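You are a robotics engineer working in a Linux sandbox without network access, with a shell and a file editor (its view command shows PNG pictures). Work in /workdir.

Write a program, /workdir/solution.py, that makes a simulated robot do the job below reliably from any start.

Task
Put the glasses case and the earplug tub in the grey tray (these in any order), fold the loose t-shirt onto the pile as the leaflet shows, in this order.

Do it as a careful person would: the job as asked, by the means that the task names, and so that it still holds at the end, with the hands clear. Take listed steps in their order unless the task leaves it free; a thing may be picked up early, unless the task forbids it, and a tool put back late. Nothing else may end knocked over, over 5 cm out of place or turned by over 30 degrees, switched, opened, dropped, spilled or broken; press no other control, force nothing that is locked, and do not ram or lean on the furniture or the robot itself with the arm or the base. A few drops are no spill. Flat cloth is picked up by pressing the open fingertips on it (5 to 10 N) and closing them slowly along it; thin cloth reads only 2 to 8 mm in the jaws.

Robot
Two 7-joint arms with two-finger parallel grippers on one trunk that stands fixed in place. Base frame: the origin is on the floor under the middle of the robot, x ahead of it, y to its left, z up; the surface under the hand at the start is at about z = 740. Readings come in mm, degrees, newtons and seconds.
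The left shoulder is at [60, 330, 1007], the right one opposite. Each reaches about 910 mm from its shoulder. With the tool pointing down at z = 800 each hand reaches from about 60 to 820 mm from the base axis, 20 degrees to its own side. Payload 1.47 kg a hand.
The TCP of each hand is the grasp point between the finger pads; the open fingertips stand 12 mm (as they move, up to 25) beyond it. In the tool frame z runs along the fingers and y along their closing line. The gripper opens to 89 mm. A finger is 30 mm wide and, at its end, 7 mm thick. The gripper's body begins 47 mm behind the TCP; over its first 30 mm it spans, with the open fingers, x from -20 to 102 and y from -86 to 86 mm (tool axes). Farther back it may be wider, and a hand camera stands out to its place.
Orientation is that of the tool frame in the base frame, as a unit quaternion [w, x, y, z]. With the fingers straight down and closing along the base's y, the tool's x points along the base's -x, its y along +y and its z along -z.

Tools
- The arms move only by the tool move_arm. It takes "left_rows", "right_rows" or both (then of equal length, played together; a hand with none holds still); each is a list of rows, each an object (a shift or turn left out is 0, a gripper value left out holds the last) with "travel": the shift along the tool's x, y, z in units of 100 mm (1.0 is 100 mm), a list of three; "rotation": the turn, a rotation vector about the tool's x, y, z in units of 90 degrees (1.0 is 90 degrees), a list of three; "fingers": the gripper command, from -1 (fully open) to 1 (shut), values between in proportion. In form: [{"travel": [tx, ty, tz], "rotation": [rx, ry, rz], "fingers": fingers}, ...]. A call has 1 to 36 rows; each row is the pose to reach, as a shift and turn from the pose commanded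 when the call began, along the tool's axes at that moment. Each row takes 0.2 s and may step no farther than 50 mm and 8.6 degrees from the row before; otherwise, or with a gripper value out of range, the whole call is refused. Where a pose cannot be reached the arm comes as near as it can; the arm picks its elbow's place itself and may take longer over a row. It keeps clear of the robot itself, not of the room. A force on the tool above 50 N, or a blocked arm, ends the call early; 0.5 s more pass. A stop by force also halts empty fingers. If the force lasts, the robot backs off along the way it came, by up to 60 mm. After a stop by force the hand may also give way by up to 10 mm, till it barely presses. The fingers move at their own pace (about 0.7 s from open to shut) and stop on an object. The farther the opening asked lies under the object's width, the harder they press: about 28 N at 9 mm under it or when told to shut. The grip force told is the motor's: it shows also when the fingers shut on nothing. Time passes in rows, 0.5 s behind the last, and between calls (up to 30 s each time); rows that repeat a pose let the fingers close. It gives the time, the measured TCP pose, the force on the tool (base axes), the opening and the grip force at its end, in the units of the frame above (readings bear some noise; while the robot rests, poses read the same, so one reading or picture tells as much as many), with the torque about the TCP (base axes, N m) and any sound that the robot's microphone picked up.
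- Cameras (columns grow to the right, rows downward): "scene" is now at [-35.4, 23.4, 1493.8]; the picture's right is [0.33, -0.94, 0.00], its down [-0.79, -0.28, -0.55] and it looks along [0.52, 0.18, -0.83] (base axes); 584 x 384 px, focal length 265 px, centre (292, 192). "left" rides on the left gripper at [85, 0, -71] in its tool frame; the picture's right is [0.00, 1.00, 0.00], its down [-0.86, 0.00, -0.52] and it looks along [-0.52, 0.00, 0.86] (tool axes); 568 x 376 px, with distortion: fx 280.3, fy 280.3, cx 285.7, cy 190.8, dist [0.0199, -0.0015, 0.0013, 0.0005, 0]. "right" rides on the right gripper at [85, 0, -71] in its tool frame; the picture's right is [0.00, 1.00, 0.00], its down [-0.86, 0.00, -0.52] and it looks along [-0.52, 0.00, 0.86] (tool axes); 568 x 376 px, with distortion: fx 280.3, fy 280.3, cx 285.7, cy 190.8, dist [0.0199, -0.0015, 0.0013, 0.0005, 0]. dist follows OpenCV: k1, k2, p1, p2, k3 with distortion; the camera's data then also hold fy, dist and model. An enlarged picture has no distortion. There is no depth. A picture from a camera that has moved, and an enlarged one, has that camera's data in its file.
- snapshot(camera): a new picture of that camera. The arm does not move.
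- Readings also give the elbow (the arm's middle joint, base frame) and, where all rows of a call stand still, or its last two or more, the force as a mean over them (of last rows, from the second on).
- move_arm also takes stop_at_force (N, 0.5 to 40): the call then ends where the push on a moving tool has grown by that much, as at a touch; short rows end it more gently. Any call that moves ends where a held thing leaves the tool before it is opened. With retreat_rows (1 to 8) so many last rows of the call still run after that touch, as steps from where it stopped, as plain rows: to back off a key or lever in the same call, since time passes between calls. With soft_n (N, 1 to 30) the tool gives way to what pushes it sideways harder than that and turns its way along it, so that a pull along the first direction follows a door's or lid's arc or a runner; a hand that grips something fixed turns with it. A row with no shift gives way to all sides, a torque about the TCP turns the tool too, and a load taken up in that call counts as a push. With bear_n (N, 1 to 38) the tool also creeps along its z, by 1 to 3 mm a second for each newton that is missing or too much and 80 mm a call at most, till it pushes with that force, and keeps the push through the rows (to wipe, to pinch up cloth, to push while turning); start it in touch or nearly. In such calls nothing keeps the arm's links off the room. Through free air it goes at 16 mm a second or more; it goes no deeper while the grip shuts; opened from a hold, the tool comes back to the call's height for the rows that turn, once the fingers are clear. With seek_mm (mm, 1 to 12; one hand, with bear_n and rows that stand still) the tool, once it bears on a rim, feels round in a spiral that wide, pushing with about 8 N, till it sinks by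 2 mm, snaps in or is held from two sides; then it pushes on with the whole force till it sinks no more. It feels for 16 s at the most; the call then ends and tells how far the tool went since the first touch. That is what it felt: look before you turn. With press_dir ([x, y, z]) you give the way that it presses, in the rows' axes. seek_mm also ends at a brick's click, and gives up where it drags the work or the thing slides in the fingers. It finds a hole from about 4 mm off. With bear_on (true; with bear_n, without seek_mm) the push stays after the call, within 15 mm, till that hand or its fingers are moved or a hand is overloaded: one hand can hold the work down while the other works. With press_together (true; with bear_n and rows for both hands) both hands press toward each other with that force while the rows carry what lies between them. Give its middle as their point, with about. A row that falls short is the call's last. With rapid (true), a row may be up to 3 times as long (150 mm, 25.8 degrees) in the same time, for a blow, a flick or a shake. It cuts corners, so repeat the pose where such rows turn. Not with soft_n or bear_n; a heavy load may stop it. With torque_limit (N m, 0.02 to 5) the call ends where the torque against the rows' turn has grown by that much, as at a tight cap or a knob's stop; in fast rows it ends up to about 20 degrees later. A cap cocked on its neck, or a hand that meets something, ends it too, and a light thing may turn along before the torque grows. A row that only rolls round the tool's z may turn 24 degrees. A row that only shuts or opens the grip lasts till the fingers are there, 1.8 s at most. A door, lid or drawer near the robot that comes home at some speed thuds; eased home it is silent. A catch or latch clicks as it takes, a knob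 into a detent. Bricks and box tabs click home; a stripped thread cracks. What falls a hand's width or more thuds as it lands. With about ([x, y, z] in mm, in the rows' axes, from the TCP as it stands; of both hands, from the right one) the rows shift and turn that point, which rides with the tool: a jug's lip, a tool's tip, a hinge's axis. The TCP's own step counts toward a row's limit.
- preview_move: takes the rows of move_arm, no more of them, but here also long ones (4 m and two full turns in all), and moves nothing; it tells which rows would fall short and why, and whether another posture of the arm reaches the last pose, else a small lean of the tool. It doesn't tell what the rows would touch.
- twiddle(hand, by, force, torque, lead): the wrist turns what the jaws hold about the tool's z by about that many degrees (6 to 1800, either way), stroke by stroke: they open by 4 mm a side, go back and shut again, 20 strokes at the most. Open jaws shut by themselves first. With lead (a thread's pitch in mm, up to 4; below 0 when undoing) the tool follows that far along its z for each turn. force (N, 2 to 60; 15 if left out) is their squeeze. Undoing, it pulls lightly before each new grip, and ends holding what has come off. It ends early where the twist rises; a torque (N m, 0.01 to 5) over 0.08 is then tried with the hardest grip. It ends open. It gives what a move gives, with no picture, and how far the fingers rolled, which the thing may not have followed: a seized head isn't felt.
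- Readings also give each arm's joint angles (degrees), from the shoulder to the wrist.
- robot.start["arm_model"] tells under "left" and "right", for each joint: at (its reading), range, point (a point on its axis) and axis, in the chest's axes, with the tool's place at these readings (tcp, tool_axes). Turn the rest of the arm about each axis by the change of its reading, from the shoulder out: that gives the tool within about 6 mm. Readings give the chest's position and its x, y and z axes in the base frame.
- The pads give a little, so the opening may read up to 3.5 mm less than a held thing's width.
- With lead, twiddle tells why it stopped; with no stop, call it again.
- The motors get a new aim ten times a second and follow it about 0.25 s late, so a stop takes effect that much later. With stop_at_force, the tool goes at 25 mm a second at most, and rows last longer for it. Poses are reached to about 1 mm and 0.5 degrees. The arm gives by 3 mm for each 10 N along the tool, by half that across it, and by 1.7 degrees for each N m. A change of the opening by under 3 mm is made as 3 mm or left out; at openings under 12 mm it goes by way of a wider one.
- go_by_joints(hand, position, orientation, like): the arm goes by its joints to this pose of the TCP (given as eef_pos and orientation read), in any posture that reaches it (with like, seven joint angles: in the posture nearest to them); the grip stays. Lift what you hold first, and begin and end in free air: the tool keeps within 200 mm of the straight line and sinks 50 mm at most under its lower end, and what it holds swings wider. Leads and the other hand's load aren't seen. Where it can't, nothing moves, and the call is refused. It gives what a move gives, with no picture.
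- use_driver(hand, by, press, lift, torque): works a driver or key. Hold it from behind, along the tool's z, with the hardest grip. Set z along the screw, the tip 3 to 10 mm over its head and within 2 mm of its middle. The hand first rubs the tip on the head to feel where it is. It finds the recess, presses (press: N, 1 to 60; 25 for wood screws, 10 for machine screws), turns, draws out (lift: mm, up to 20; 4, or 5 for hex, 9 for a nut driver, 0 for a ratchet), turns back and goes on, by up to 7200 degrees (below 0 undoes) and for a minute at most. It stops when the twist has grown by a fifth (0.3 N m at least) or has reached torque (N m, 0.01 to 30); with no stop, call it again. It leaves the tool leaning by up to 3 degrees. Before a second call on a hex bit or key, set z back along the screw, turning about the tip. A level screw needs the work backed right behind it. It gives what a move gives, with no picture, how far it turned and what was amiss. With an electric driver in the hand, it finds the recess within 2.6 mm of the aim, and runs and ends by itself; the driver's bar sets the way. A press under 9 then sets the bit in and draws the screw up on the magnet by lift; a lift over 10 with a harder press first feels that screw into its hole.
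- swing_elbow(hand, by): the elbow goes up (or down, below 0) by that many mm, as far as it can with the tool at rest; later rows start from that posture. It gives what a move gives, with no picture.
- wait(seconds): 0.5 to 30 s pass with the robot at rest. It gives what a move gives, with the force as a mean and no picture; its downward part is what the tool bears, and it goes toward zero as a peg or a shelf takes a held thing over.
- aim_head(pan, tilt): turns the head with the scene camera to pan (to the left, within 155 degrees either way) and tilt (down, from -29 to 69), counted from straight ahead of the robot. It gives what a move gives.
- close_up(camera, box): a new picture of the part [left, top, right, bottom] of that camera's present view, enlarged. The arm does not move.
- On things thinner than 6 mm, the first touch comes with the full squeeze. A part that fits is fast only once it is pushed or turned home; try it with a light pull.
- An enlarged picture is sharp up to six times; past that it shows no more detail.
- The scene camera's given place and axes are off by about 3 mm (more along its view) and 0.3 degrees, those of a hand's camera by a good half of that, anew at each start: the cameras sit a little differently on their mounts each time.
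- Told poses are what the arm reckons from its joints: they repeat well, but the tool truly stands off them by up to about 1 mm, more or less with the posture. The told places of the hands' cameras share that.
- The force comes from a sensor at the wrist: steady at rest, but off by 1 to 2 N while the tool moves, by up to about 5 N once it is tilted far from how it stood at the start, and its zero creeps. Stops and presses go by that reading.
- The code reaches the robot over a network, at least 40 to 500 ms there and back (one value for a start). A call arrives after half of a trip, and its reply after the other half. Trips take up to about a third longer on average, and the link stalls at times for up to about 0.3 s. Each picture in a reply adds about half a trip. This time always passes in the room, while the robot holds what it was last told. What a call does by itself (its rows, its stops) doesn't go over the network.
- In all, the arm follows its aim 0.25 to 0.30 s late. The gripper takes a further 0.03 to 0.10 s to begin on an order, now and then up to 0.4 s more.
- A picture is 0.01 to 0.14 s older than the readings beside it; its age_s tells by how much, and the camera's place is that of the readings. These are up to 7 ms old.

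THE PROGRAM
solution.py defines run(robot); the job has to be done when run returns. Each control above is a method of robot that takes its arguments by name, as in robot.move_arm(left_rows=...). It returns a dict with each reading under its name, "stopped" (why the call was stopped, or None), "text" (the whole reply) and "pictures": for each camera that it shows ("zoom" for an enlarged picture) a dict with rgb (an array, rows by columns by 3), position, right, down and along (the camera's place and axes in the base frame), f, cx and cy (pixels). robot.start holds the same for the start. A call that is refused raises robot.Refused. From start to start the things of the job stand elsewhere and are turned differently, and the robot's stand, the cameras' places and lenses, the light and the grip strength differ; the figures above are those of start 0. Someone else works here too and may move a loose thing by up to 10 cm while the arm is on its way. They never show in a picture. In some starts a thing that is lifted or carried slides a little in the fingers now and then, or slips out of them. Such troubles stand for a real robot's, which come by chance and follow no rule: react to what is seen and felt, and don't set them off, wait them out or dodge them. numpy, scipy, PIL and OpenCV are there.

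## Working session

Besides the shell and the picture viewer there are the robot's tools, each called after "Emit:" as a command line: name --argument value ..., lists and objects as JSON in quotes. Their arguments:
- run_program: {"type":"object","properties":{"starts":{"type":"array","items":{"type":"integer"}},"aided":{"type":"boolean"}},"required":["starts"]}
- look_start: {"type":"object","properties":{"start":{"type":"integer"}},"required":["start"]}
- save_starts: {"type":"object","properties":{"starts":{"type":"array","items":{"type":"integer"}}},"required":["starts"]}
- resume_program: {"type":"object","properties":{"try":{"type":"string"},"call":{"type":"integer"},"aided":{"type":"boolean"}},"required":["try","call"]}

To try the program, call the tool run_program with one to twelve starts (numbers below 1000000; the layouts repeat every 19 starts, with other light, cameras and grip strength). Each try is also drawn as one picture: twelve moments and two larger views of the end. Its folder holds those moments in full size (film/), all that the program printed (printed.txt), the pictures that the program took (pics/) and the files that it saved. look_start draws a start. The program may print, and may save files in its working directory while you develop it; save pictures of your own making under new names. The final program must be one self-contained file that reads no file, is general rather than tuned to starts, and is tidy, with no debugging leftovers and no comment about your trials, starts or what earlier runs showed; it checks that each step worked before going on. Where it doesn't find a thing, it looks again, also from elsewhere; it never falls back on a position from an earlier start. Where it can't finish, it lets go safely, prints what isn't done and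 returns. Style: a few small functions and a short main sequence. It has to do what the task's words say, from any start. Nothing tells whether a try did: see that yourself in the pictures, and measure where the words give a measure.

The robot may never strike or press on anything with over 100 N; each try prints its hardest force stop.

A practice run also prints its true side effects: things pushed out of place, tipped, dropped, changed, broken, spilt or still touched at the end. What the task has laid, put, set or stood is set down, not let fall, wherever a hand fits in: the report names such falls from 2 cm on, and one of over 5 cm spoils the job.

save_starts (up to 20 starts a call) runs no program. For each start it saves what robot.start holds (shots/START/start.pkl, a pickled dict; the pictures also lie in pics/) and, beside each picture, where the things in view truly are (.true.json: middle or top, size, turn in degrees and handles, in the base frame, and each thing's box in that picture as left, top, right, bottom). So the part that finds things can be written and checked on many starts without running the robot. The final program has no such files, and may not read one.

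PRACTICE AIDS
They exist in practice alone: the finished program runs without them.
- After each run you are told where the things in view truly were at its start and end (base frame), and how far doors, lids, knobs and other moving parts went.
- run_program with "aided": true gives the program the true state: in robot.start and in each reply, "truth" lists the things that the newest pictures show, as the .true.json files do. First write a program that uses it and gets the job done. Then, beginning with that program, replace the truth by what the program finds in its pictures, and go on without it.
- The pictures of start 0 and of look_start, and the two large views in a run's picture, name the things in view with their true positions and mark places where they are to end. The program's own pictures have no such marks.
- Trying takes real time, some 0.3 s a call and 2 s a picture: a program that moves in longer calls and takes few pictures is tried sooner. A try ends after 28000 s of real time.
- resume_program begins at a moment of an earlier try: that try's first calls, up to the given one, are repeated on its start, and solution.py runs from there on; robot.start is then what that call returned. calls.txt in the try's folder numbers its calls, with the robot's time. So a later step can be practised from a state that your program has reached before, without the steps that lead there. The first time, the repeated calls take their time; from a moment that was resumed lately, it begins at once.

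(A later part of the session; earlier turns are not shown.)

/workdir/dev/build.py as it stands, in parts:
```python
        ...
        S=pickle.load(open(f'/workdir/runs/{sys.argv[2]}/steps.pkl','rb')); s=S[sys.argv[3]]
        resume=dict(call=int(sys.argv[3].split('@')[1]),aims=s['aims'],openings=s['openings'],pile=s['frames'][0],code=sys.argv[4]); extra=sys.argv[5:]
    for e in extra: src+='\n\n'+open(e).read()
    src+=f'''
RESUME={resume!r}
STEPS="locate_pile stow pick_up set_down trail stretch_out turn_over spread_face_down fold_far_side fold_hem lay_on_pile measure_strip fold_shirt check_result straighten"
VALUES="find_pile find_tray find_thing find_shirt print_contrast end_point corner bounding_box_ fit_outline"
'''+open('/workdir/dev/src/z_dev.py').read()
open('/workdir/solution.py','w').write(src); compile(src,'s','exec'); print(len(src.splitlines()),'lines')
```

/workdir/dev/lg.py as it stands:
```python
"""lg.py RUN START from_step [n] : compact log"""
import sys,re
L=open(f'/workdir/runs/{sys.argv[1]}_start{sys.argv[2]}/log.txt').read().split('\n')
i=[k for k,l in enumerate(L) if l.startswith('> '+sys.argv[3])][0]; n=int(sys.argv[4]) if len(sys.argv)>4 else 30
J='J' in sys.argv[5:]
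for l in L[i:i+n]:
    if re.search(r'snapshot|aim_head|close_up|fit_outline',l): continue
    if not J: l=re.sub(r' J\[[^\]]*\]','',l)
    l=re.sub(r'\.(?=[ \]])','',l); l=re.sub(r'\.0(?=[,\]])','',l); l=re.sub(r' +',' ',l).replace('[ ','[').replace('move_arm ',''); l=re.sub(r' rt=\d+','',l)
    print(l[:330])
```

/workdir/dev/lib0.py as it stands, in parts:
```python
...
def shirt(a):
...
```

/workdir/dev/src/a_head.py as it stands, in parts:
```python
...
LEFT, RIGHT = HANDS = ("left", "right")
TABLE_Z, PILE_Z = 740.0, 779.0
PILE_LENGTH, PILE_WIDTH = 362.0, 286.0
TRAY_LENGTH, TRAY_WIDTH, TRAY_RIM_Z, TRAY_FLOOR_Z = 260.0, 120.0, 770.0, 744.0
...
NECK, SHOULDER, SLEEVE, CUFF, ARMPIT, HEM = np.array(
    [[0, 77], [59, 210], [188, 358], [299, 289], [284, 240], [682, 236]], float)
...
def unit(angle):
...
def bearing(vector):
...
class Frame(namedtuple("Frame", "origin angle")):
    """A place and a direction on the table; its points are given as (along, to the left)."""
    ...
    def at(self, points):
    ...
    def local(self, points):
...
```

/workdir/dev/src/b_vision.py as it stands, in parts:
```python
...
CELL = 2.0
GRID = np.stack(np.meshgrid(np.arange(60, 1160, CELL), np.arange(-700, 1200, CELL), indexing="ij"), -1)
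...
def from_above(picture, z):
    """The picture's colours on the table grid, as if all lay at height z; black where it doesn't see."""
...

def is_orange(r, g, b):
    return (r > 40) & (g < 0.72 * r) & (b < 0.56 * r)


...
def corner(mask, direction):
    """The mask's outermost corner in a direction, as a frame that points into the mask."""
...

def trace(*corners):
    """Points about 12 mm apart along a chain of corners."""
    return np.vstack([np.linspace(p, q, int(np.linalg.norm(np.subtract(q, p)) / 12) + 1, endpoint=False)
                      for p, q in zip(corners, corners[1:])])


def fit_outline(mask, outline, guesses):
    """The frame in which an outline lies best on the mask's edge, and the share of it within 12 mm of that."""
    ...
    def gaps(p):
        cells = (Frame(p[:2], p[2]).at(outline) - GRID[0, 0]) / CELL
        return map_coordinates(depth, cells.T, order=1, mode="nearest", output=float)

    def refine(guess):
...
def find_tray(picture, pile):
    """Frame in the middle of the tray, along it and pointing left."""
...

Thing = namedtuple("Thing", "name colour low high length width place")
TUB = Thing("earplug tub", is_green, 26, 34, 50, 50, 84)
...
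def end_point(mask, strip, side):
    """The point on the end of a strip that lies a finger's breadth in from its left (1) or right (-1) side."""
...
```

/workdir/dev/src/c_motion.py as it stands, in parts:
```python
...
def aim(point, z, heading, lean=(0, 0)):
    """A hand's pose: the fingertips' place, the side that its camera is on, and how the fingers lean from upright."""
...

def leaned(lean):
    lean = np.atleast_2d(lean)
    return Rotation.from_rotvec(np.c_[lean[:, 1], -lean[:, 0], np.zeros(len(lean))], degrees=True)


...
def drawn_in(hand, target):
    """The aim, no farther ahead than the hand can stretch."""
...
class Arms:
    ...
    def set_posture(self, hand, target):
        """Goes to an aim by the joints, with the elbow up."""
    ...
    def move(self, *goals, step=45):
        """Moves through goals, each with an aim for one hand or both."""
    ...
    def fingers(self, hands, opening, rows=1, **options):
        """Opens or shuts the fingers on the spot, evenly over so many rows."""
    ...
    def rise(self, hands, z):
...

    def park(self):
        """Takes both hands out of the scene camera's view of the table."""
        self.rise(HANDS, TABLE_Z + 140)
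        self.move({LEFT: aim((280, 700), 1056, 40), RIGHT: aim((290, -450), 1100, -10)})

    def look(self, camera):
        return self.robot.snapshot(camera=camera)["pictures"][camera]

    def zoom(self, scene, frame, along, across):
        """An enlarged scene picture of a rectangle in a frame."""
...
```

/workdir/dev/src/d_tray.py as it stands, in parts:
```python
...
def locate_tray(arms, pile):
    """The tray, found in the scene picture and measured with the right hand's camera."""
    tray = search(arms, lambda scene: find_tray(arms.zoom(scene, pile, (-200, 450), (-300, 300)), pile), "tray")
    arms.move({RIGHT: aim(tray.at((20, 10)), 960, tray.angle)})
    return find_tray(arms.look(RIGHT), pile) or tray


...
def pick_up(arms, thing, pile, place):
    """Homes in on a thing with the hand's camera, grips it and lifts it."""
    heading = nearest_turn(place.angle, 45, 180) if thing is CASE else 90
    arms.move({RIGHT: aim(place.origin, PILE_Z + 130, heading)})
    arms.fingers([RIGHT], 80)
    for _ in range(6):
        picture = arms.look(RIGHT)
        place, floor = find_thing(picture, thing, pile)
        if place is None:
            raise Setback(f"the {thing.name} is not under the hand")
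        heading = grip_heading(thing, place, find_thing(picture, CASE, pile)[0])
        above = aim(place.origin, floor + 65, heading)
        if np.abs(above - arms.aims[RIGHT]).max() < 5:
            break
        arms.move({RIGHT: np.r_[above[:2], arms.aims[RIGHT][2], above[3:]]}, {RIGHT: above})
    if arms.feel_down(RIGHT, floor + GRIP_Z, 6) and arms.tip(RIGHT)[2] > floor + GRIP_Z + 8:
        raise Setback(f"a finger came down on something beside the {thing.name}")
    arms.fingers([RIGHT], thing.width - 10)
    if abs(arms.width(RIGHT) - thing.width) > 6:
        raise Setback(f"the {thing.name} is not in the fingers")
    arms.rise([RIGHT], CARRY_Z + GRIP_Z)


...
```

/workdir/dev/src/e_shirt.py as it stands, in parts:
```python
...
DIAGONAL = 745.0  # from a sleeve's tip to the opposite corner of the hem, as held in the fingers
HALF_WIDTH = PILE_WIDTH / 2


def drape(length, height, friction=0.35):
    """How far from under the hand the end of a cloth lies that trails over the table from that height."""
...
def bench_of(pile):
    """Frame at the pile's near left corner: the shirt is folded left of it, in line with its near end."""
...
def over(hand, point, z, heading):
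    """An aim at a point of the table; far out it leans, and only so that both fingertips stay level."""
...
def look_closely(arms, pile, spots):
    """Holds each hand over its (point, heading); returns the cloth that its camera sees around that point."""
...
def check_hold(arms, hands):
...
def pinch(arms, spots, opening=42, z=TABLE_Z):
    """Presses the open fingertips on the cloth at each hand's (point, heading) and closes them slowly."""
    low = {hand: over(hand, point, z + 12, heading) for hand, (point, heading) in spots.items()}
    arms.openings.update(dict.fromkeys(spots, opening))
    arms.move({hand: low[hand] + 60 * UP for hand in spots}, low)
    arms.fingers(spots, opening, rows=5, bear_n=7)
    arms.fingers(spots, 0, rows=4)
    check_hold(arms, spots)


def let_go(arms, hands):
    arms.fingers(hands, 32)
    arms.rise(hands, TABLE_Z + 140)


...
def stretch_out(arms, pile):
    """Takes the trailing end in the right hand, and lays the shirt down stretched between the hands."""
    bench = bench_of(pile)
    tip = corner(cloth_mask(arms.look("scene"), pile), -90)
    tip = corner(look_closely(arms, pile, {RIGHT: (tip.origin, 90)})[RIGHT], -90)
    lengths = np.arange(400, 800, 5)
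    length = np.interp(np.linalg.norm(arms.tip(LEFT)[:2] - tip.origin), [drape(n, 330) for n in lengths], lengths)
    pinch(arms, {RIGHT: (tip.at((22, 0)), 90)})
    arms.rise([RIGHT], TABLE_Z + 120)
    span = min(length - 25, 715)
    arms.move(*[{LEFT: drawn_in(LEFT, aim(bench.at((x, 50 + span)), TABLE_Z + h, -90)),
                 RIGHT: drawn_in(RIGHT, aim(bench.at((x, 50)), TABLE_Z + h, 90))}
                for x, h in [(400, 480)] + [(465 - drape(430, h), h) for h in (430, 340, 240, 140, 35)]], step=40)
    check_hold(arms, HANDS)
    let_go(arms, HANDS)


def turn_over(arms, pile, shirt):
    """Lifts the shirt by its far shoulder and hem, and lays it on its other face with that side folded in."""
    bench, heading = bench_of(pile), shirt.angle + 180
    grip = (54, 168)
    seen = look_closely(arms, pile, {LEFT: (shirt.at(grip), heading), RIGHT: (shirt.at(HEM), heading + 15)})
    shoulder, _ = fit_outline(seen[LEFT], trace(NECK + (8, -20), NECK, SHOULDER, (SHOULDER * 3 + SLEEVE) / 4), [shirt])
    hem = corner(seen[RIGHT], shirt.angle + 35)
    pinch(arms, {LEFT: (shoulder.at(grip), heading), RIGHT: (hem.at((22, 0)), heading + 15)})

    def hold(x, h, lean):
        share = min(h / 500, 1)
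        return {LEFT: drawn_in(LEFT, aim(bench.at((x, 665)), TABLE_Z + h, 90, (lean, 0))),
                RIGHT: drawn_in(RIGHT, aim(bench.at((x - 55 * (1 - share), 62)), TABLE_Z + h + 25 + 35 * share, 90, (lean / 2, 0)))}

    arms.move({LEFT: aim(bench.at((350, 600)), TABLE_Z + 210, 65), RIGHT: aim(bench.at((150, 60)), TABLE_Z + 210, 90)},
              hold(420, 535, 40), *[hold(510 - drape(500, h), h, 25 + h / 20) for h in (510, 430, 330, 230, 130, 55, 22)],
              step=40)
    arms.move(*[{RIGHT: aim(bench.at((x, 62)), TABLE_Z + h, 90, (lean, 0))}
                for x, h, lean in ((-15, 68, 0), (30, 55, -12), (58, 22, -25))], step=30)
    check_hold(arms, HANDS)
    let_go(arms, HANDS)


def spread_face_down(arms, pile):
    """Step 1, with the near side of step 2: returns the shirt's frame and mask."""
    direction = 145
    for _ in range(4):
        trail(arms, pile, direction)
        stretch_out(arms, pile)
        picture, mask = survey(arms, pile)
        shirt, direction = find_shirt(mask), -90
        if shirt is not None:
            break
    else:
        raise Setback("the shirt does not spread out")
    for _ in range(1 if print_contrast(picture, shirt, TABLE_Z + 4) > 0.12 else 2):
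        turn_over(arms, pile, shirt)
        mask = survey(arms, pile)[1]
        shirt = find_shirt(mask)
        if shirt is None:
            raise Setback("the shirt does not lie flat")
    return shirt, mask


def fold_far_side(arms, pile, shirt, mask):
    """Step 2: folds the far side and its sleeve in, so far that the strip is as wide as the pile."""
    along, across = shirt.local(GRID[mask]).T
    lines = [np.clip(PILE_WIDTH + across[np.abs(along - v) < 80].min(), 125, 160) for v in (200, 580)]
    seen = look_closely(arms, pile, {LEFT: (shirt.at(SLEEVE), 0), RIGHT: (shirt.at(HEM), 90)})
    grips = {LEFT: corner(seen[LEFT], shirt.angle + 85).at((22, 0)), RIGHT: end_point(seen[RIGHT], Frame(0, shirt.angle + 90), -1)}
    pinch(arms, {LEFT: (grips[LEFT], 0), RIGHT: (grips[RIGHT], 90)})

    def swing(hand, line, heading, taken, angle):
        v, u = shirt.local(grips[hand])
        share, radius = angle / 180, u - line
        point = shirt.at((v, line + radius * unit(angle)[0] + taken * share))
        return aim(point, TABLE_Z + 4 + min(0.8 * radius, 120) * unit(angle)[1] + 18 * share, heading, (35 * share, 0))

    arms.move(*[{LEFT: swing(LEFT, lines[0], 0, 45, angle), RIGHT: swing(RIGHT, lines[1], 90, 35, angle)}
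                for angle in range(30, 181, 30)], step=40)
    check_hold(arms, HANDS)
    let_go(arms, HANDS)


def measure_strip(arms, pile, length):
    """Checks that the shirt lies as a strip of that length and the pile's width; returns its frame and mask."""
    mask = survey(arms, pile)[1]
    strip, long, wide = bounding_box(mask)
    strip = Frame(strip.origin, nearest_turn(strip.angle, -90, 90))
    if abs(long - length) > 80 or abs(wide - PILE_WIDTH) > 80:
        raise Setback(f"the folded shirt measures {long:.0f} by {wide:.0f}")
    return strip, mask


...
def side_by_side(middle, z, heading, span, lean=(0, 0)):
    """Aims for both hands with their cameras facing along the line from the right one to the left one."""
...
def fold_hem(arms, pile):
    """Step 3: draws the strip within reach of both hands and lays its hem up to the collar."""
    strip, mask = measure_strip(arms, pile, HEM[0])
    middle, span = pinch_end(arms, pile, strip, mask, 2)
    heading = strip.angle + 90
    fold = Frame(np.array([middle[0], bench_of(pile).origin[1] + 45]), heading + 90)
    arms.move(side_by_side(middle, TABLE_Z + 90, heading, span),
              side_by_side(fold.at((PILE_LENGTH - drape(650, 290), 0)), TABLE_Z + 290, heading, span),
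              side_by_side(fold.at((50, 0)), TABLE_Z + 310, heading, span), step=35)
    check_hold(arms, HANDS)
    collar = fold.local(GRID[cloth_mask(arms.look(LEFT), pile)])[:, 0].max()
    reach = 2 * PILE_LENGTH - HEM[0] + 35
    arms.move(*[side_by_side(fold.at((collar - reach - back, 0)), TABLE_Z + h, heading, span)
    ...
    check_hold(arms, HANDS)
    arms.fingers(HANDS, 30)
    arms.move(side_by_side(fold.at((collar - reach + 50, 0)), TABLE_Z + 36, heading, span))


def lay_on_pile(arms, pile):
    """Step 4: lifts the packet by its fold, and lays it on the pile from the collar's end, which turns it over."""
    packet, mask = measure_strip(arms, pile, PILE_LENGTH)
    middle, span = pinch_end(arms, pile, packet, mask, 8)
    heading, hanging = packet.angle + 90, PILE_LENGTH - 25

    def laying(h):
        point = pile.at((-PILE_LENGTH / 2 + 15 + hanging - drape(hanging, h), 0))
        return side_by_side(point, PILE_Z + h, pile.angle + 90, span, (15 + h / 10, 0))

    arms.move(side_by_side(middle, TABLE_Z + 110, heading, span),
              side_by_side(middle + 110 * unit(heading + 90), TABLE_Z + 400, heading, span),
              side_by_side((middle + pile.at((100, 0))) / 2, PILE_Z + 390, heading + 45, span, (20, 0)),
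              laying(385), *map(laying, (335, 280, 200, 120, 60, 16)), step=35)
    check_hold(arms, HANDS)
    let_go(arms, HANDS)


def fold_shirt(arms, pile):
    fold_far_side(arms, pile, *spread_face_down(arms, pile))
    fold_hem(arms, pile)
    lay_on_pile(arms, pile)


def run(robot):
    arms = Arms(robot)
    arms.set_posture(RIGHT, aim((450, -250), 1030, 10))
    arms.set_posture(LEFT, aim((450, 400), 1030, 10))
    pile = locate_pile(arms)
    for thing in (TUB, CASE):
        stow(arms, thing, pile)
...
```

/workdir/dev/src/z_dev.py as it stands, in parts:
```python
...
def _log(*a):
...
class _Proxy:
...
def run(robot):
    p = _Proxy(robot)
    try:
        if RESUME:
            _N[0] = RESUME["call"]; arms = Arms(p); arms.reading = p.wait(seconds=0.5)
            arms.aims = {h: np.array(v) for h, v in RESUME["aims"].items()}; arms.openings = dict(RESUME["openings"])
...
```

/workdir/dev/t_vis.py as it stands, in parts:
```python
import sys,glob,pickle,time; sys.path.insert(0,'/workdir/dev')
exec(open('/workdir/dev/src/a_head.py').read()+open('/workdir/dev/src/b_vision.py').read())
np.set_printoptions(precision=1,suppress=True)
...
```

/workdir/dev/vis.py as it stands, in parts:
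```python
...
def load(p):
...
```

View /tmp/a.png

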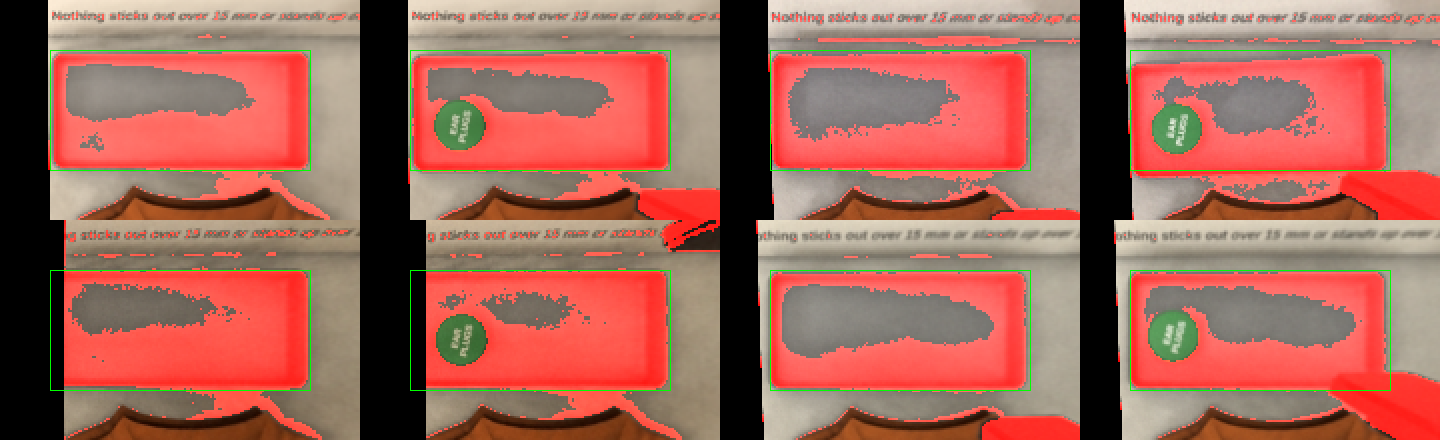

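```bash
cd /workdir; python3 - <<'E'
s=open('dev/src/b_vision.py').read()
s=s.replace('''Thing = namedtuple(''','''def fit_tray(picture, tray):
    """The frame near a first estimate in which the picture steps from dark to light all round the tray's rim."""
    light = np.log(from_above(picture, TRAY_RIM_Z).sum(0) + 10)
    half = np.array([TRAY_LENGTH, TRAY_WIDTH]) / 2 - 2
    rim = trace((1, 1), (-1, 1), (-1, -1), (1, -1), (1, 1), spacing=0.12)

    def contrast(frame):
        return np.clip(sample(light, frame.at(rim * (half + 3))) - sample(light, frame.at(rim * (half - 3))), 0, 0.4).sum()

    for step in (4, 1):
        shifts = step * np.arange(-5, 6)
        tray = max((Frame(tray.origin + (x, y), tray.angle + turn) for x in shifts for y in shifts
                    for turn in step * np.arange(-1, 1.1, 0.5)), key=contrast)
    return tray


Thing = namedtuple(''')
s=s.replace('''def trace(*corners):
    """Points about 12 mm apart along a chain of corners."""
    return np.vstack([np.linspace(p, q, int(np.linalg.norm(np.subtract(q, p)) / 12) + 1, endpoint=False)''','''def trace(*corners, spacing=12):
    """Evenly spaced points along a chain of corners."""
    return np.vstack([np.linspace(p, q, int(np.linalg.norm(np.subtract(q, p)) / spacing) + 1, endpoint=False)''')
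s=s.replace('''        cells = (Frame(p[:2], p[2]).at(outline) - GRID[0, 0]) / CELL
        return map_coordinates(depth, cells.T, order=1, mode="nearest", output=float)
''','''        return sample(depth, Frame(p[:2], p[2]).at(outline))
''')
s=s.replace('''def is_orange(''','''def sample(values, points):
    """The values of a map on the table grid at these points."""
    return map_coordinates(values, ((points - GRID[0, 0]) / CELL).T, order=1, mode="nearest", output=float)


def is_orange(''')
open('dev/src/b_vision.py','w').write(s)

s=open('dev/src/d_tray.py').read()
s=s.replace('''    arms.move({RIGHT: aim(tray.at((20, 10)), 960, tray.angle)})
    return find_tray(arms.look(RIGHT), pile) or tray''','''    arms.move({RIGHT: aim(tray.at((55, 10)), 970, tray.angle)})
    return fit_tray(arms.look(RIGHT), tray)''')
s=s.replace("if np.abs(above - arms.aims[RIGHT]).max() < 5:","if np.abs(above - arms.aims[RIGHT])[:3].max() < 5:")
open('dev/src/d_tray.py','w').write(s)

s=open('dev/src/c_motion.py').read()
old=s[s.index("    def park(self)"):s.index("    def look(self")]
s=s.replace(old,'''    def straighten_up(self):
        """Brings both arms home with their elbows up, a posture that they lose in long work near the shoulders."""
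        for hand in (RIGHT, LEFT):
            try:
                self.set_posture(hand, HOME[hand])
            except self.robot.Refused:
                self.reading = self.robot.swing_elbow(hand=hand, by=300)

    def park(self):
        """Takes both hands out of the scene camera's view of the table."""
        self.rise(HANDS, TABLE_Z + 140)
        if any(abs(self.reading[hand + "_joint angles"][0] - self.reading[hand + "_joint angles"][2]) > 45 for hand in HANDS):
            self.move(HOME)
            self.straighten_up()
        self.move(PARKED)

''')
s=s.replace('''def leaned(lean):''','''HOME = {LEFT: aim((450, 400), 1030, 10), RIGHT: aim((450, -250), 1030, 10)}
PARKED = {LEFT: aim((280, 700), 1056, 40), RIGHT: aim((290, -450), 1100, -10)}


def leaned(lean):''')
open('dev/src/c_motion.py','w').write(s)

s=open('dev/src/e_shirt.py').read()
s=s.replace("over(hand, point, z + 12, heading)","over(hand, point, z + 9, heading)").replace("arms.fingers(spots, opening, rows=5, bear_n=7)","arms.fingers(spots, opening, rows=7, bear_n=8)").replace("arms.fingers(spots, 0, rows=4)","arms.fingers(spots, 0, rows=3)")
s=s.replace('''def let_go(arms, hands):
    arms.fingers(hands, 32)
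    arms.rise(hands, TABLE_Z + 140)
''','''def let_go(arms, away):
    """Opens the hands and slides each off the cloth in its direction, which lays the pinched edge flat."""
    arms.fingers(away, 28)
    arms.move({hand: arms.aims[hand] + [*(45 * unit(away[hand])), 8, 0, 0, 0] for hand in away}, step=20)
    arms.rise(away, TABLE_Z + 140)
''')
s=s.replace('''    check_hold(arms, HANDS)
    let_go(arms, HANDS)


def turn_over''','''    check_hold(arms, HANDS)
    let_go(arms, {LEFT: 120, RIGHT: 180})


def turn_over''')
old=s[s.index("def turn_over"):s.index("def spread_face_down")]
s=s.replace(old,'''def turn_over(arms, pile, shirt):
    """Lifts the shirt by its far shoulder and hem, and lays it on its other face with that side folded in."""
    bench, heading = bench_of(pile), shirt.angle + 180
    grip = (54, 172)
    seen = look_closely(arms, pile, {LEFT: (shirt.at(grip), heading), RIGHT: (shirt.at((630, 190)), heading)})
    shoulder, _ = fit_outline(seen[LEFT], trace(NECK + (8, -20), NECK, SHOULDER, (SHOULDER * 3 + SLEEVE) / 4), [shirt])
    hem = corner(seen[RIGHT], shirt.angle + 35).at((22, 0))
    if V["near"] == "a":
        along, across = shirt.local(GRID[seen[RIGHT]]).T
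        lane = across[along > 580].max() - V["lane"]
        hem = shirt.at((along[np.abs(across - lane) < 4].max() - 12, lane))
    pinch(arms, {LEFT: (shoulder.at(grip), heading), RIGHT: (hem, heading)})
    span = np.linalg.norm(shoulder.at(grip) - hem) + V["pull"]

    def hold(x, h, lean, flap, span):
        share = min(h / 500, 1)
        return {LEFT: drawn_in(LEFT, aim(bench.at((x, 665)), TABLE_Z + h, 90, (lean, 0))),
                RIGHT: drawn_in(RIGHT, aim(bench.at((x - flap * (1 - share), 665 - span)), TABLE_Z + h + flap * (0.45 + 0.6 * share), 90, (lean / 2, 0)))}

    flap = 0 if V["near"] == "a" else 55
    arms.move({LEFT: aim(bench.at((350, 590)), TABLE_Z + 210, 65), RIGHT: aim(bench.at((150, 665 - span)), TABLE_Z + 210, 90)},
              hold(420, 535, 40, flap, span), *[hold(515 - drape(500, h), h, 15 + h / 15, flap, span) for h in (515, 430, 330, 230, 130, 55, 20)],
              step=40)
    if flap:
        arms.move(*[{RIGHT: aim(bench.at((x, 665 - span)), TABLE_Z + h, 90, (lean, 0))}
                    for x, h, lean in ((-10, 68, 0), (35, 55, -12), (63, 22, -25))], step=30)
    check_hold(arms, HANDS)
    if V["near"] == "c":
        let_go(arms, {RIGHT: 0})
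        end = bench.at((20, 650 - span))
        end = end_point(look_closely(arms, pile, {RIGHT: (end, 90)})[RIGHT], Frame(0, 180), 1)
        pinch(arms, {RIGHT: (end + (4, 0), 90)})
        span = bench.at((0, 665))[1] - end[1] + 10
        arms.move(*[hold(515 - drape(500, h), h, 15, 0, span) for h in (60, 130, 230, 300, 230, 130, 55, 20)], step=40)
    let_go(arms, {LEFT: 180, RIGHT: 0 if V["near"] == "b" else 180})


''')
old=s[s.index("def fold_far_side"):s.index("def measure_strip")]
s=s.replace(old,'''def fold_far_side(arms, pile, shirt, mask):
    """Step 2: folds the far side and its sleeve in, so far that the strip is as wide as the pile."""
    along, across = shirt.local(GRID[mask]).T
    line = np.clip(STRIP_WIDTH + np.median([across[np.abs(along - v) < 20].min() for v in range(350, 660, 50)]), 120, 150)
    cuff = Frame(shirt.at(SLEEVE), shirt.angle + bearing(CUFF - SLEEVE) + 90)
    headings = {LEFT: cuff.angle + 90, RIGHT: 90}
    seen = look_closely(arms, pile, {LEFT: (cuff.origin, headings[LEFT]), RIGHT: (shirt.at(HEM), 90)})
    grips = {LEFT: end_point(seen[LEFT], cuff, 1), RIGHT: end_point(seen[RIGHT], Frame(0, shirt.angle + 90), -1)}
    pinch(arms, {hand: (grips[hand], headings[hand]) for hand in HANDS})

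    def swing(hand, taken, angle):
        v, u = shirt.local(grips[hand])
        share, radius = angle / 180, u - line
        point = shirt.at((v, line + radius * unit(angle)[0] + taken * share))
        return aim(point, TABLE_Z + 4 + min(0.8 * radius, 120) * unit(angle)[1] + 16 * share,
                   headings[hand] + 2 * share * (90 - headings[hand]), (20 * share, 0))

    arms.move(*[{LEFT: swing(LEFT, 55, angle), RIGHT: swing(RIGHT, 30, angle)} for angle in range(30, 181, 30)], step=40)
    check_hold(arms, HANDS)
    let_go(arms, {LEFT: -155, RIGHT: 180})


''')
s=s.replace("HALF_WIDTH = PILE_WIDTH / 2\n","HALF_WIDTH = PILE_WIDTH / 2\nSTRIP_WIDTH = 274.0\n")
s=s.replace('''    arms.fingers(HANDS, 30)
    arms.move(side_by_side(fold.at((collar - reach + 50, 0)), TABLE_Z + 36, heading, span))
''','''    let_go(arms, dict.fromkeys(HANDS, fold.angle))
''')
old=s[s.index("def lay_on_pile"):s.index("def fold_shirt")]
s=s.replace(old,'''def lay_on_pile(arms, pile):
    """Step 4: lifts the packet by its shoulders, and lays it on the pile from the near end, which turns it over."""
    packet, mask = measure_strip(arms, pile, PILE_LENGTH)
    heading, hanging = packet.angle + 90, PILE_LENGTH - 60
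    splay = {LEFT: -45, RIGHT: 45}
    seen = look_closely(arms, pile, {hand: (corner(mask, heading + 90 + 1.2 * splay[hand]).origin, heading + splay[hand]) for hand in HANDS})
    grips = {hand: corner(seen[hand], heading + 90 + 1.2 * splay[hand]).at((V["deep"], 0)) for hand in HANDS}
    pinch(arms, {hand: (grips[hand], heading + splay[hand]) for hand in HANDS}, opening=54)
    middle, span = (grips[LEFT] + grips[RIGHT]) / 2, np.linalg.norm(grips[LEFT] - grips[RIGHT]) - 15

    def holding(point, z, heading, lean=(0, 0)):
        return {hand: target + [0, 0, 0, splay[hand], 0, 0] for hand, target in side_by_side(point, z, heading, span, lean).items()}

    def laying(h):
        return holding(pile.at((-PILE_LENGTH / 2 + drape(hanging, h), 0)), PILE_Z + h, pile.angle + 90)

    over_fold = middle - 200 * unit(heading + 90)
    arms.move(holding(middle - 20 * unit(heading + 90), TABLE_Z + 120, heading), holding(over_fold, TABLE_Z + 380, heading),
              holding(pile.at((-20, 150)), PILE_Z + 370, heading + 50), laying(360), *map(laying, (305, 260, 200, 120, 60, 20)), step=35)
    check_hold(arms, HANDS)
    let_go(arms, {LEFT: 45, RIGHT: -45})


''')
s=s.replace('''    arms.set_posture(RIGHT, aim((450, -250), 1030, 10))
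    arms.set_posture(LEFT, aim((450, 400), 1030, 10))
''','''    arms.straighten_up()
''').replace('''    fold_shirt(arms, pile)
    arms.park()''','''    fold_shirt(arms, pile)
    arms.park()
    arms.zoom(arms.look("scene"), pile, (-240, 260), (-220, 220))''')
open('dev/src/e_shirt.py','w').write(s)

s=open('dev/build.py').read()
s=s.replace("    src+=f'''\nRESUME","    import json; ids={n:pickle.load(open(f'/workdir/shots/{n}/start.pkl','rb'))['right_eef_pos'] for n in range(19)}\n    ids={n:[float(x) for x in v] for n,v in ids.items()}\n    src+=open('/workdir/dev/variants.py').read()\n    src+=f'''\nIDS={ids!r}\nRESUME")
s=s.replace("code=sys.argv[4])","code=sys.argv[4],start=int(sys.argv[2].split('start')[1]))").replace("find_tray find_thing","fit_tray find_thing")
open('dev/build.py','w').write(s)
s=open('dev/src/z_dev.py').read()
s=s.replace("    p = _Proxy(robot)\n","""    p = _Proxy(robot)
    n = RESUME["start"] if RESUME else min(IDS, key=lambda k: np.linalg.norm(np.subtract(IDS[k], robot.start["right_eef_pos"])))
    V.update(VARIANTS.get(n, {})); _log("start", n, V)
""")
open('dev/src/z_dev.py','w').write(s)
E
cat > dev/variants.py <<'E'

V=dict(near="a",lane=65,pull=0,deep=12)
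VARIANTS={0:dict(near="a"),13:dict(near="a",lane=45,deep=20),17:dict(near="a",pull=10),5:dict(near="b",pull=10,deep=20),2:dict(near="c",pull=-5),1:dict(near="c",pull=-5,deep=20)}
E
cat > /tmp/v5.py <<'E'
import sys,glob,re,pickle; sys.path.insert(0,'/workdir/dev')
from vis import load,top,sheet
exec(''.join(open('/workdir/dev/src/'+f).read() for f in ('a_head.py','b_vision.py','c_motion.py')))
for s,tx,ty in ((0,718,-80),(2,818,-180),(17,668,-80),(13,768,-80),(1,668,-230),(5,718,-180)):
    P=sorted(glob.glob(f'/workdir/runs/025_start{s}/pics/0*_zoom.png')); o=[]
    for z in P[:3]:
      n=int(z.split('/')[-1][:3]); p=[q for q in sorted(glob.glob(f'/workdir/runs/025_start{s}/pics/0*_right.png')) if int(q.split('/')[-1][:3])>n][0]; c=load(p)
      f=fit_tray(c,Frame(np.array([tx-14.,ty+7]),90.)); o.append((f.origin-(tx,ty)).tolist()+[float(f.angle)])
    print(s,o)
print([tuple(np.round(pickle.load(open(f'/workdir/shots/{n}/start.pkl','rb'))['right_eef_pos']).astype(int).tolist()) for n in range(19)])
E
python3 /tmp/v5.py; python3 dev/build.py dev
```

```text
0 [[-2.0, -3.0, 90.0], [-4.0, -5.0, 90.0], [-4.0, -2.0, 91.0]]
2 [[-3.0, -5.0, 90.0], [-9.0, 5.0, 92.0], [-9.0, -3.0, 91.0]]
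17 [[0.0, -2.0, 90.0], [-1.0, 2.0, 91.0], [0.0, 2.0, 90.0]]
13 [[-2.0, 2.0, 90.0], [-2.0, 2.0, 90.0], [-2.0, 2.0, 89.5]]
1 [[1.0, 6.0, 90.0], [3.0, 6.0, 90.0], [3.0, 2.0, 90.0]]
5 [[-1.0, -2.0, 90.0], [0.0, -4.0, 89.0], [-1.0, -2.0, 90.0]]
[(387, -58, 1074), (390, -249, 1081), (372, -121, 1079), (394, -242, 1046), (372, -126, 1096), (476, -249, 1014), (439, -240, 1068), (420, -194, 1054), (409, -216, 1050), (409, -217, 1048), (361, -153, 1085), (399, -235, 1056), (368, -133, 1089), (447, -120, 1049), (427, -180, 1065), (463, -251, 998), (364, -143, 1080), (384, -79, 1074), (442, -262, 1025)]
873 lines
```

Emit:
run_program --starts '[0,1,2,13,17,5]' --aided true

```text
start 0: the program ran to its end; ended at 160 s after 86 calls; force stops 0; side effects: none; picture: runs/026_start0/film.png
truly, at the start (base frame, mm): glasses case middle [378.0, -100.0, 799.0], turned -78.0 degrees; grey tray inside top [718.0, -80.0, 744.0], turned -90.0 degrees; earplug tub middle [488.0, -80.0, 796.0], turned -90.0 degrees; orange work t-shirt middle [486.0, 316.0, 761.0], its own corners (two of the hem, then the upper outer ends) [[383.0, 340.0, 761.0], [433.0, 302.0, 759.0], [383.0, 331.0, 741.0], [348.0, 510.0, 741.0]], the middle of its top edge [558.0, 447.0, 741.0], 25% lying open; folded work t-shirt middle [452.0, -114.0, 769.0], turned -89.0 degrees; folded work t-shirt middle [469.0, -109.0, 749.0], turned -91.0 degrees
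truly, at the end (base frame, mm): glasses case middle [715.0, -116.0, 764.0], turned -90.0 degrees; grey tray inside top [718.0, -80.0, 744.0], turned -90.0 degrees; earplug tub middle [712.0, 4.0, 761.0], turned -12.0 degrees; orange work t-shirt middle [426.0, 310.0, 771.0], its own corners (two of the hem, then the upper outer ends) [[410.0, 330.0, 745.0], [448.0, 341.0, 745.0], [440.0, 352.0, 741.0], [249.0, 210.0, 746.0]], the middle of its top edge [393.0, 293.0, 743.0], 17% lying open
EXC Setback('the left hand holds no cloth')
rt 246 calls 86

start 1: the program ran to its end; ended at 379 s after 191 calls; force stops 0; side effects: none; picture: runs/026_start1/film.png
truly, at the start (base frame, mm): glasses case middle [328.0, -250.0, 799.0], turned -78.0 degrees; grey tray inside top [668.0, -230.0, 744.0], turned -90.0 degrees; earplug tub middle [438.0, -230.0, 796.0], turned -90.0 degrees; orange work t-shirt middle [458.0, 262.0, 761.0], its own corners (two of the hem, then the upper outer ends) [[353.0, 258.0, 761.0], [410.0, 234.0, 759.0], [355.0, 250.0, 741.0], [274.0, 413.0, 741.0]], the middle of its top edge [493.0, 407.0, 741.0], 25% lying open; folded work t-shirt middle [402.0, -264.0, 769.0], turned -89.0 degrees; folded work t-shirt middle [419.0, -259.0, 749.0], turned -91.0 degrees; grey tray middle [668.0, -230.0, 755.0], turned -90.0 degrees
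truly, at the end (base frame, mm): glasses case middle [670.0, -268.0, 764.0], turned -90.0 degrees; grey tray inside top [668.0, -230.0, 744.0], turned -90.0 degrees; earplug tub middle [672.0, -145.0, 761.0], turned -100.0 degrees; orange work t-shirt middle [416.0, -262.0, 796.0], its own corners (two of the hem, then the upper outer ends) [[547.0, -157.0, 785.0], [488.0, -370.0, 785.0], [458.0, -277.0, 782.0], [407.0, -233.0, 782.0]], the middle of its top edge [594.0, -260.0, 782.0], 29% lying open; folded work t-shirt middle [402.0, -264.0, 769.0], turned -89.0 degrees; folded work t-shirt middle [419.0, -259.0, 749.0], turned -91.0 degrees
rt 1259 calls 191

start 2: the program ran to its end; ended at 319 s after 141 calls; force stops 0; side effects: none; picture: runs/026_start2/film.png
truly, at the start (base frame, mm): glasses case middle [478.0, -200.0, 799.0], turned -78.0 degrees; grey tray inside top [818.0, -180.0, 744.0], turned -90.0 degrees; earplug tub middle [588.0, -180.0, 796.0], turned -90.0 degrees; orange work t-shirt middle [664.0, 274.0, 761.0], its own corners (two of the hem, then the upper outer ends) [[560.0, 276.0, 761.0], [615.0, 249.0, 759.0], [561.0, 267.0, 741.0], [489.0, 434.0, 741.0]], the middle of its top edge [707.0, 418.0, 741.0], 25% lying open; folded work t-shirt middle [552.0, -214.0, 769.0], turned -89.0 degrees; folded work t-shirt middle [569.0, -209.0, 749.0], turned -91.0 degrees
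truly, at the end (base frame, mm): glasses case middle [813.0, -217.0, 764.0], turned -92.0 degrees; grey tray inside top [818.0, -180.0, 744.0], turned -90.0 degrees; earplug tub middle [809.0, -94.0, 761.0], turned -9.0 degrees; orange work t-shirt middle [567.0, 340.0, 747.0], its own corners (two of the hem, then the upper outer ends) [[695.0, -26.0, 742.0], [486.0, 17.0, 744.0], [541.0, 541.0, 760.0], [784.0, 486.0, 741.0]], the middle of its top edge [538.0, 632.0, 742.0], 71% lying open; grey tray middle [818.0, -180.0, 755.0], turned -90.0 degrees; folded work t-shirt middle [552.0, -214.0, 769.0], turned -89.0 degrees; folded work t-shirt middle [569.0, -209.0, 749.0], turned -91.0 degrees; t-shirt leaflet middle [999.0, -250.0, 873.0], turned -90.0 degrees
EXC Setback('no cloth where the end of the shirt should be')
rt 983 calls 141

start 13: the program ran to its end; ended at 253 s after 123 calls; force stops 0; side effects: none; picture: runs/026_start13/film.png
truly, at the start (base frame, mm): glasses case middle [428.0, -100.0, 799.0], turned -78.0 degrees; grey tray inside top [768.0, -80.0, 744.0], turned -90.0 degrees; earplug tub middle [538.0, -80.0, 796.0], turned -90.0 degrees; orange work t-shirt middle [578.0, 365.0, 761.0], its own corners (two of the hem, then the upper outer ends) [[476.0, 391.0, 761.0], [524.0, 352.0, 759.0], [476.0, 382.0, 741.0], [443.0, 562.0, 741.0]], the middle of its top edge [652.0, 495.0, 741.0], 25% lying open; folded work t-shirt middle [502.0, -114.0, 769.0], turned -89.0 degrees; folded work t-shirt middle [519.0, -109.0, 749.0], turned -91.0 degrees; grey tray middle [768.0, -80.0, 755.0], turned -90.0 degrees
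truly, at the end (base frame, mm): glasses case middle [765.0, -115.0, 764.0], turned -89.0 degrees; grey tray inside top [768.0, -80.0, 744.0], turned -90.0 degrees; earplug tub middle [765.0, 5.0, 761.0], turned -14.0 degrees; orange work t-shirt middle [548.0, 456.0, 746.0], its own corners (two of the hem, then the upper outer ends) [[749.0, 136.0, 742.0], [365.0, 95.0, 751.0], [507.0, 613.0, 761.0], [749.0, 646.0, 741.0]], the middle of its top edge [492.0, 742.0, 742.0], 78% lying open
EXC Refused('row 20 steps farther than a row can; nothing moved')
rt 649 calls 122

start 17: the program ran to its end; ended at 318 s after 162 calls; force stops 0; side effects: none; picture: runs/026_start17/film.png
truly, at the start (base frame, mm): glasses case middle [327.0, -91.0, 799.0], turned -78.0 degrees; grey tray inside top [668.0, -80.0, 744.0], turned -90.0 degrees; earplug tub middle [437.0, -71.0, 796.0], turned -90.0 degrees; orange work t-shirt middle [417.0, 388.0, 761.0], its own corners (two of the hem, then the upper outer ends) [[324.0, 437.0, 761.0], [362.0, 388.0, 759.0], [322.0, 428.0, 741.0], [333.0, 610.0, 741.0]], the middle of its top edge [520.0, 496.0, 741.0], 25% lying open; folded work t-shirt middle [400.0, -105.0, 769.0], turned -89.0 degrees; folded work t-shirt middle [418.0, -99.0, 749.0], turned -91.0 degrees; grey tray middle [668.0, -80.0, 755.0], turned -90.0 degrees
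truly, at the end (base frame, mm): glasses case middle [670.0, -117.0, 764.0], turned -90.0 degrees; grey tray inside top [668.0, -80.0, 744.0], turned -90.0 degrees; earplug tub middle [666.0, 6.0, 761.0], turned -11.0 degrees; orange work t-shirt middle [344.0, 308.0, 753.0], its own corners (two of the hem, then the upper outer ends) [[428.0, 454.0, 748.0], [290.0, 468.0, 769.0], [362.0, 370.0, 745.0], [343.0, 330.0, 766.0]], the middle of its top edge [362.0, 484.0, 742.0], 30% lying open
EXC Setback('an arm stopped short: out of reach')
rt 1008 calls 162

start 5: the program ran to its end; ended at 383 s after 179 calls; force stops 0; side effects: none; picture: runs/026_start5/film.png
truly, at the start (base frame, mm): glasses case middle [377.0, -197.0, 799.0], turned -77.0 degrees; grey tray inside top [718.0, -180.0, 744.0], turned -90.0 degrees; earplug tub middle [487.0, -176.0, 796.0], turned -89.0 degrees; orange work t-shirt middle [536.0, 233.0, 761.0], its own corners (two of the hem, then the upper outer ends) [[438.0, 270.0, 761.0], [481.0, 226.0, 759.0], [437.0, 262.0, 741.0], [426.0, 444.0, 741.0]], the middle of its top edge [625.0, 354.0, 741.0], 25% lying open; folded work t-shirt middle [451.0, -210.0, 769.0], turned -88.0 degrees; folded work t-shirt middle [468.0, -204.0, 749.0], turned -91.0 degrees; grey tray middle [718.0, -180.0, 755.0], turned -90.0 degrees
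truly, at the end (base frame, mm): glasses case middle [717.0, -216.0, 764.0], turned -91.0 degrees; grey tray inside top [718.0, -180.0, 744.0], turned -90.0 degrees; earplug tub middle [716.0, -97.0, 761.0], turned -11.0 degrees; orange work t-shirt middle [412.0, -210.0, 794.0], its own corners (two of the hem, then the upper outer ends) [[536.0, -65.0, 807.0], [278.0, -133.0, 787.0], [483.0, -297.0, 809.0], [277.0, -82.0, 748.0]], the middle of its top edge [430.0, -343.0, 813.0], 25% lying open
rt 1205 calls 179
```

```bash
cd /workdir; python3 dev/stages.py 026 stretch_out,turn_over,fold_far_side,fold_hem,lay_on_pile 1,2,5,13,17 2.2; python3 dev/lg.py 026 0 trail 16 | cut -c1-150; python3 dev/lg.py 026 17 lay_on_pile 17 J | tail -6| cut -c1-330;  python3 dev/lg.py 026 5 lay_on_pile 24 | tail -9 | cut -c1-200
```

```text
> trail @72 F([449 -112],0.1) 145.00
 73 n1 t=127.3 |l [280 700 1080] F[0 -0 0] w89.0 |r [707 -29 994] F[-0 -0 -1] w65.9 
 74 n15 t=131.8 |l [280 701 1080] F[0 -0 0] w89.0 |r [289 -449 1123] F[-0 0 -0] w65.9 
 truth {'top_z': 815, 'own_corners': [[383, 340, 761], [433, 302, 759], [383, 331, 741], [348, 510, 741]], 'neck': [558, 447, 741]}
 = corner F([334 500],-29.6)
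 78 n10 t=136.4 |l [335 500 889] F[0 0 0] w89.0 
 = corner F([323 500],-28.0)
 80 n4 t=138.3 |l [342 489 772] F[0 -0 1] w42.2 
 81 n7 t=140.5 |l [343 490 766] F[-1 0 8] w42.9 
 82 n3 t=147.3 |l [343 489 768] F[-1 -2 10] w6.1 
 83 n6 t=149.3 |l [341 488 1010] F[0 -0 -0] w5.1 
 84 n35 t=153.3 |l [449 289 1475] F[-0 0 -1] w0.0 stopped in row 16 (left hand): the held thing left the tool; the commanded pose is now the measured 
 = measure_strip (F([344 320],-90.0))
 = corner F([491 452],-151.0)
 = corner F([280 491],-57.9)
 158 n22 t=313.7 |l [482 463 897] F[0 1 1] w27.6 J[26 -0 -44 129 -0 51 -59] |r [270 406 901] F[-0 0 0] w28.4 J[-66 -56 131 87 18 13 38] NOTE right hand out of reach, approached as far as the arm can: row 21 (row 21: the arm would meet the other arm; short by 31.0 mm and 2.0 degrees)
 159 n3 t=315.6 |l [479 467 900] F[0 0 0] w27.6 J[26 -1 -44 129 -1 52 -57] |r [268 402 900] F[0 0 -0] w28.4 J[-65 -56 130 88 18 12 38] NOTE left hand out of reach, approached as far as the arm can: row 2 (row 2: the arm would meet the other arm; short by 4.0 mm and 1.0 degrees) right hand out of reach, approached as far as the a
 160 n3 t=316.7 |l [480 464 899] F[0 -0 0] w27.6 J[26 -1 -44 130 -1 51 -58] |r [269 404 899] F[0 0 -1] w28.4 J[-66 -56 131 87 18 13 38] NOTE right hand out of reach, approached as far as the arm can: row 2 (row 2: the arm would meet the other arm; short by 33.0 mm and 3.0 degrees)
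 = corner F([250 335],-34.1)
 161 n19 t=343.8 |l [556 364 888] F[-1 0 -1] w28.4 |r [251 333 888] F[-0 -0 -0] w28.1 
 = corner F([528 367],-145.2)
 = corner F([239 320],-30.2)
 164 n4 t=347.4 |l [512 355 773] F[-1 0 0] w54.5 |r [255 310 772] F[0 -0 0] w54.0 
 165 n7 t=349.6 |l [513 356 769] F[-2 -0 8] w55.2 |r [255 311 766] F[0 -2 8] w54.8 
 166 n3 t=352.9 |l [514 354 771] F[-2 -2 10] w4.4 |r [259 312 769] F[2 -2 11] w5.2 
 167 n35 t=361.8 |l [318 -86 1070] F[-0 0 -1] w4.0 |r [322 -332 1071] F[-0 -0 -1] w4.4 
 168 n13 t=365.4 |l [564 -84 823] F[-0 0 0] w4.4 |r [566 -328 824] F[-0 -0 0] w4.4 
```

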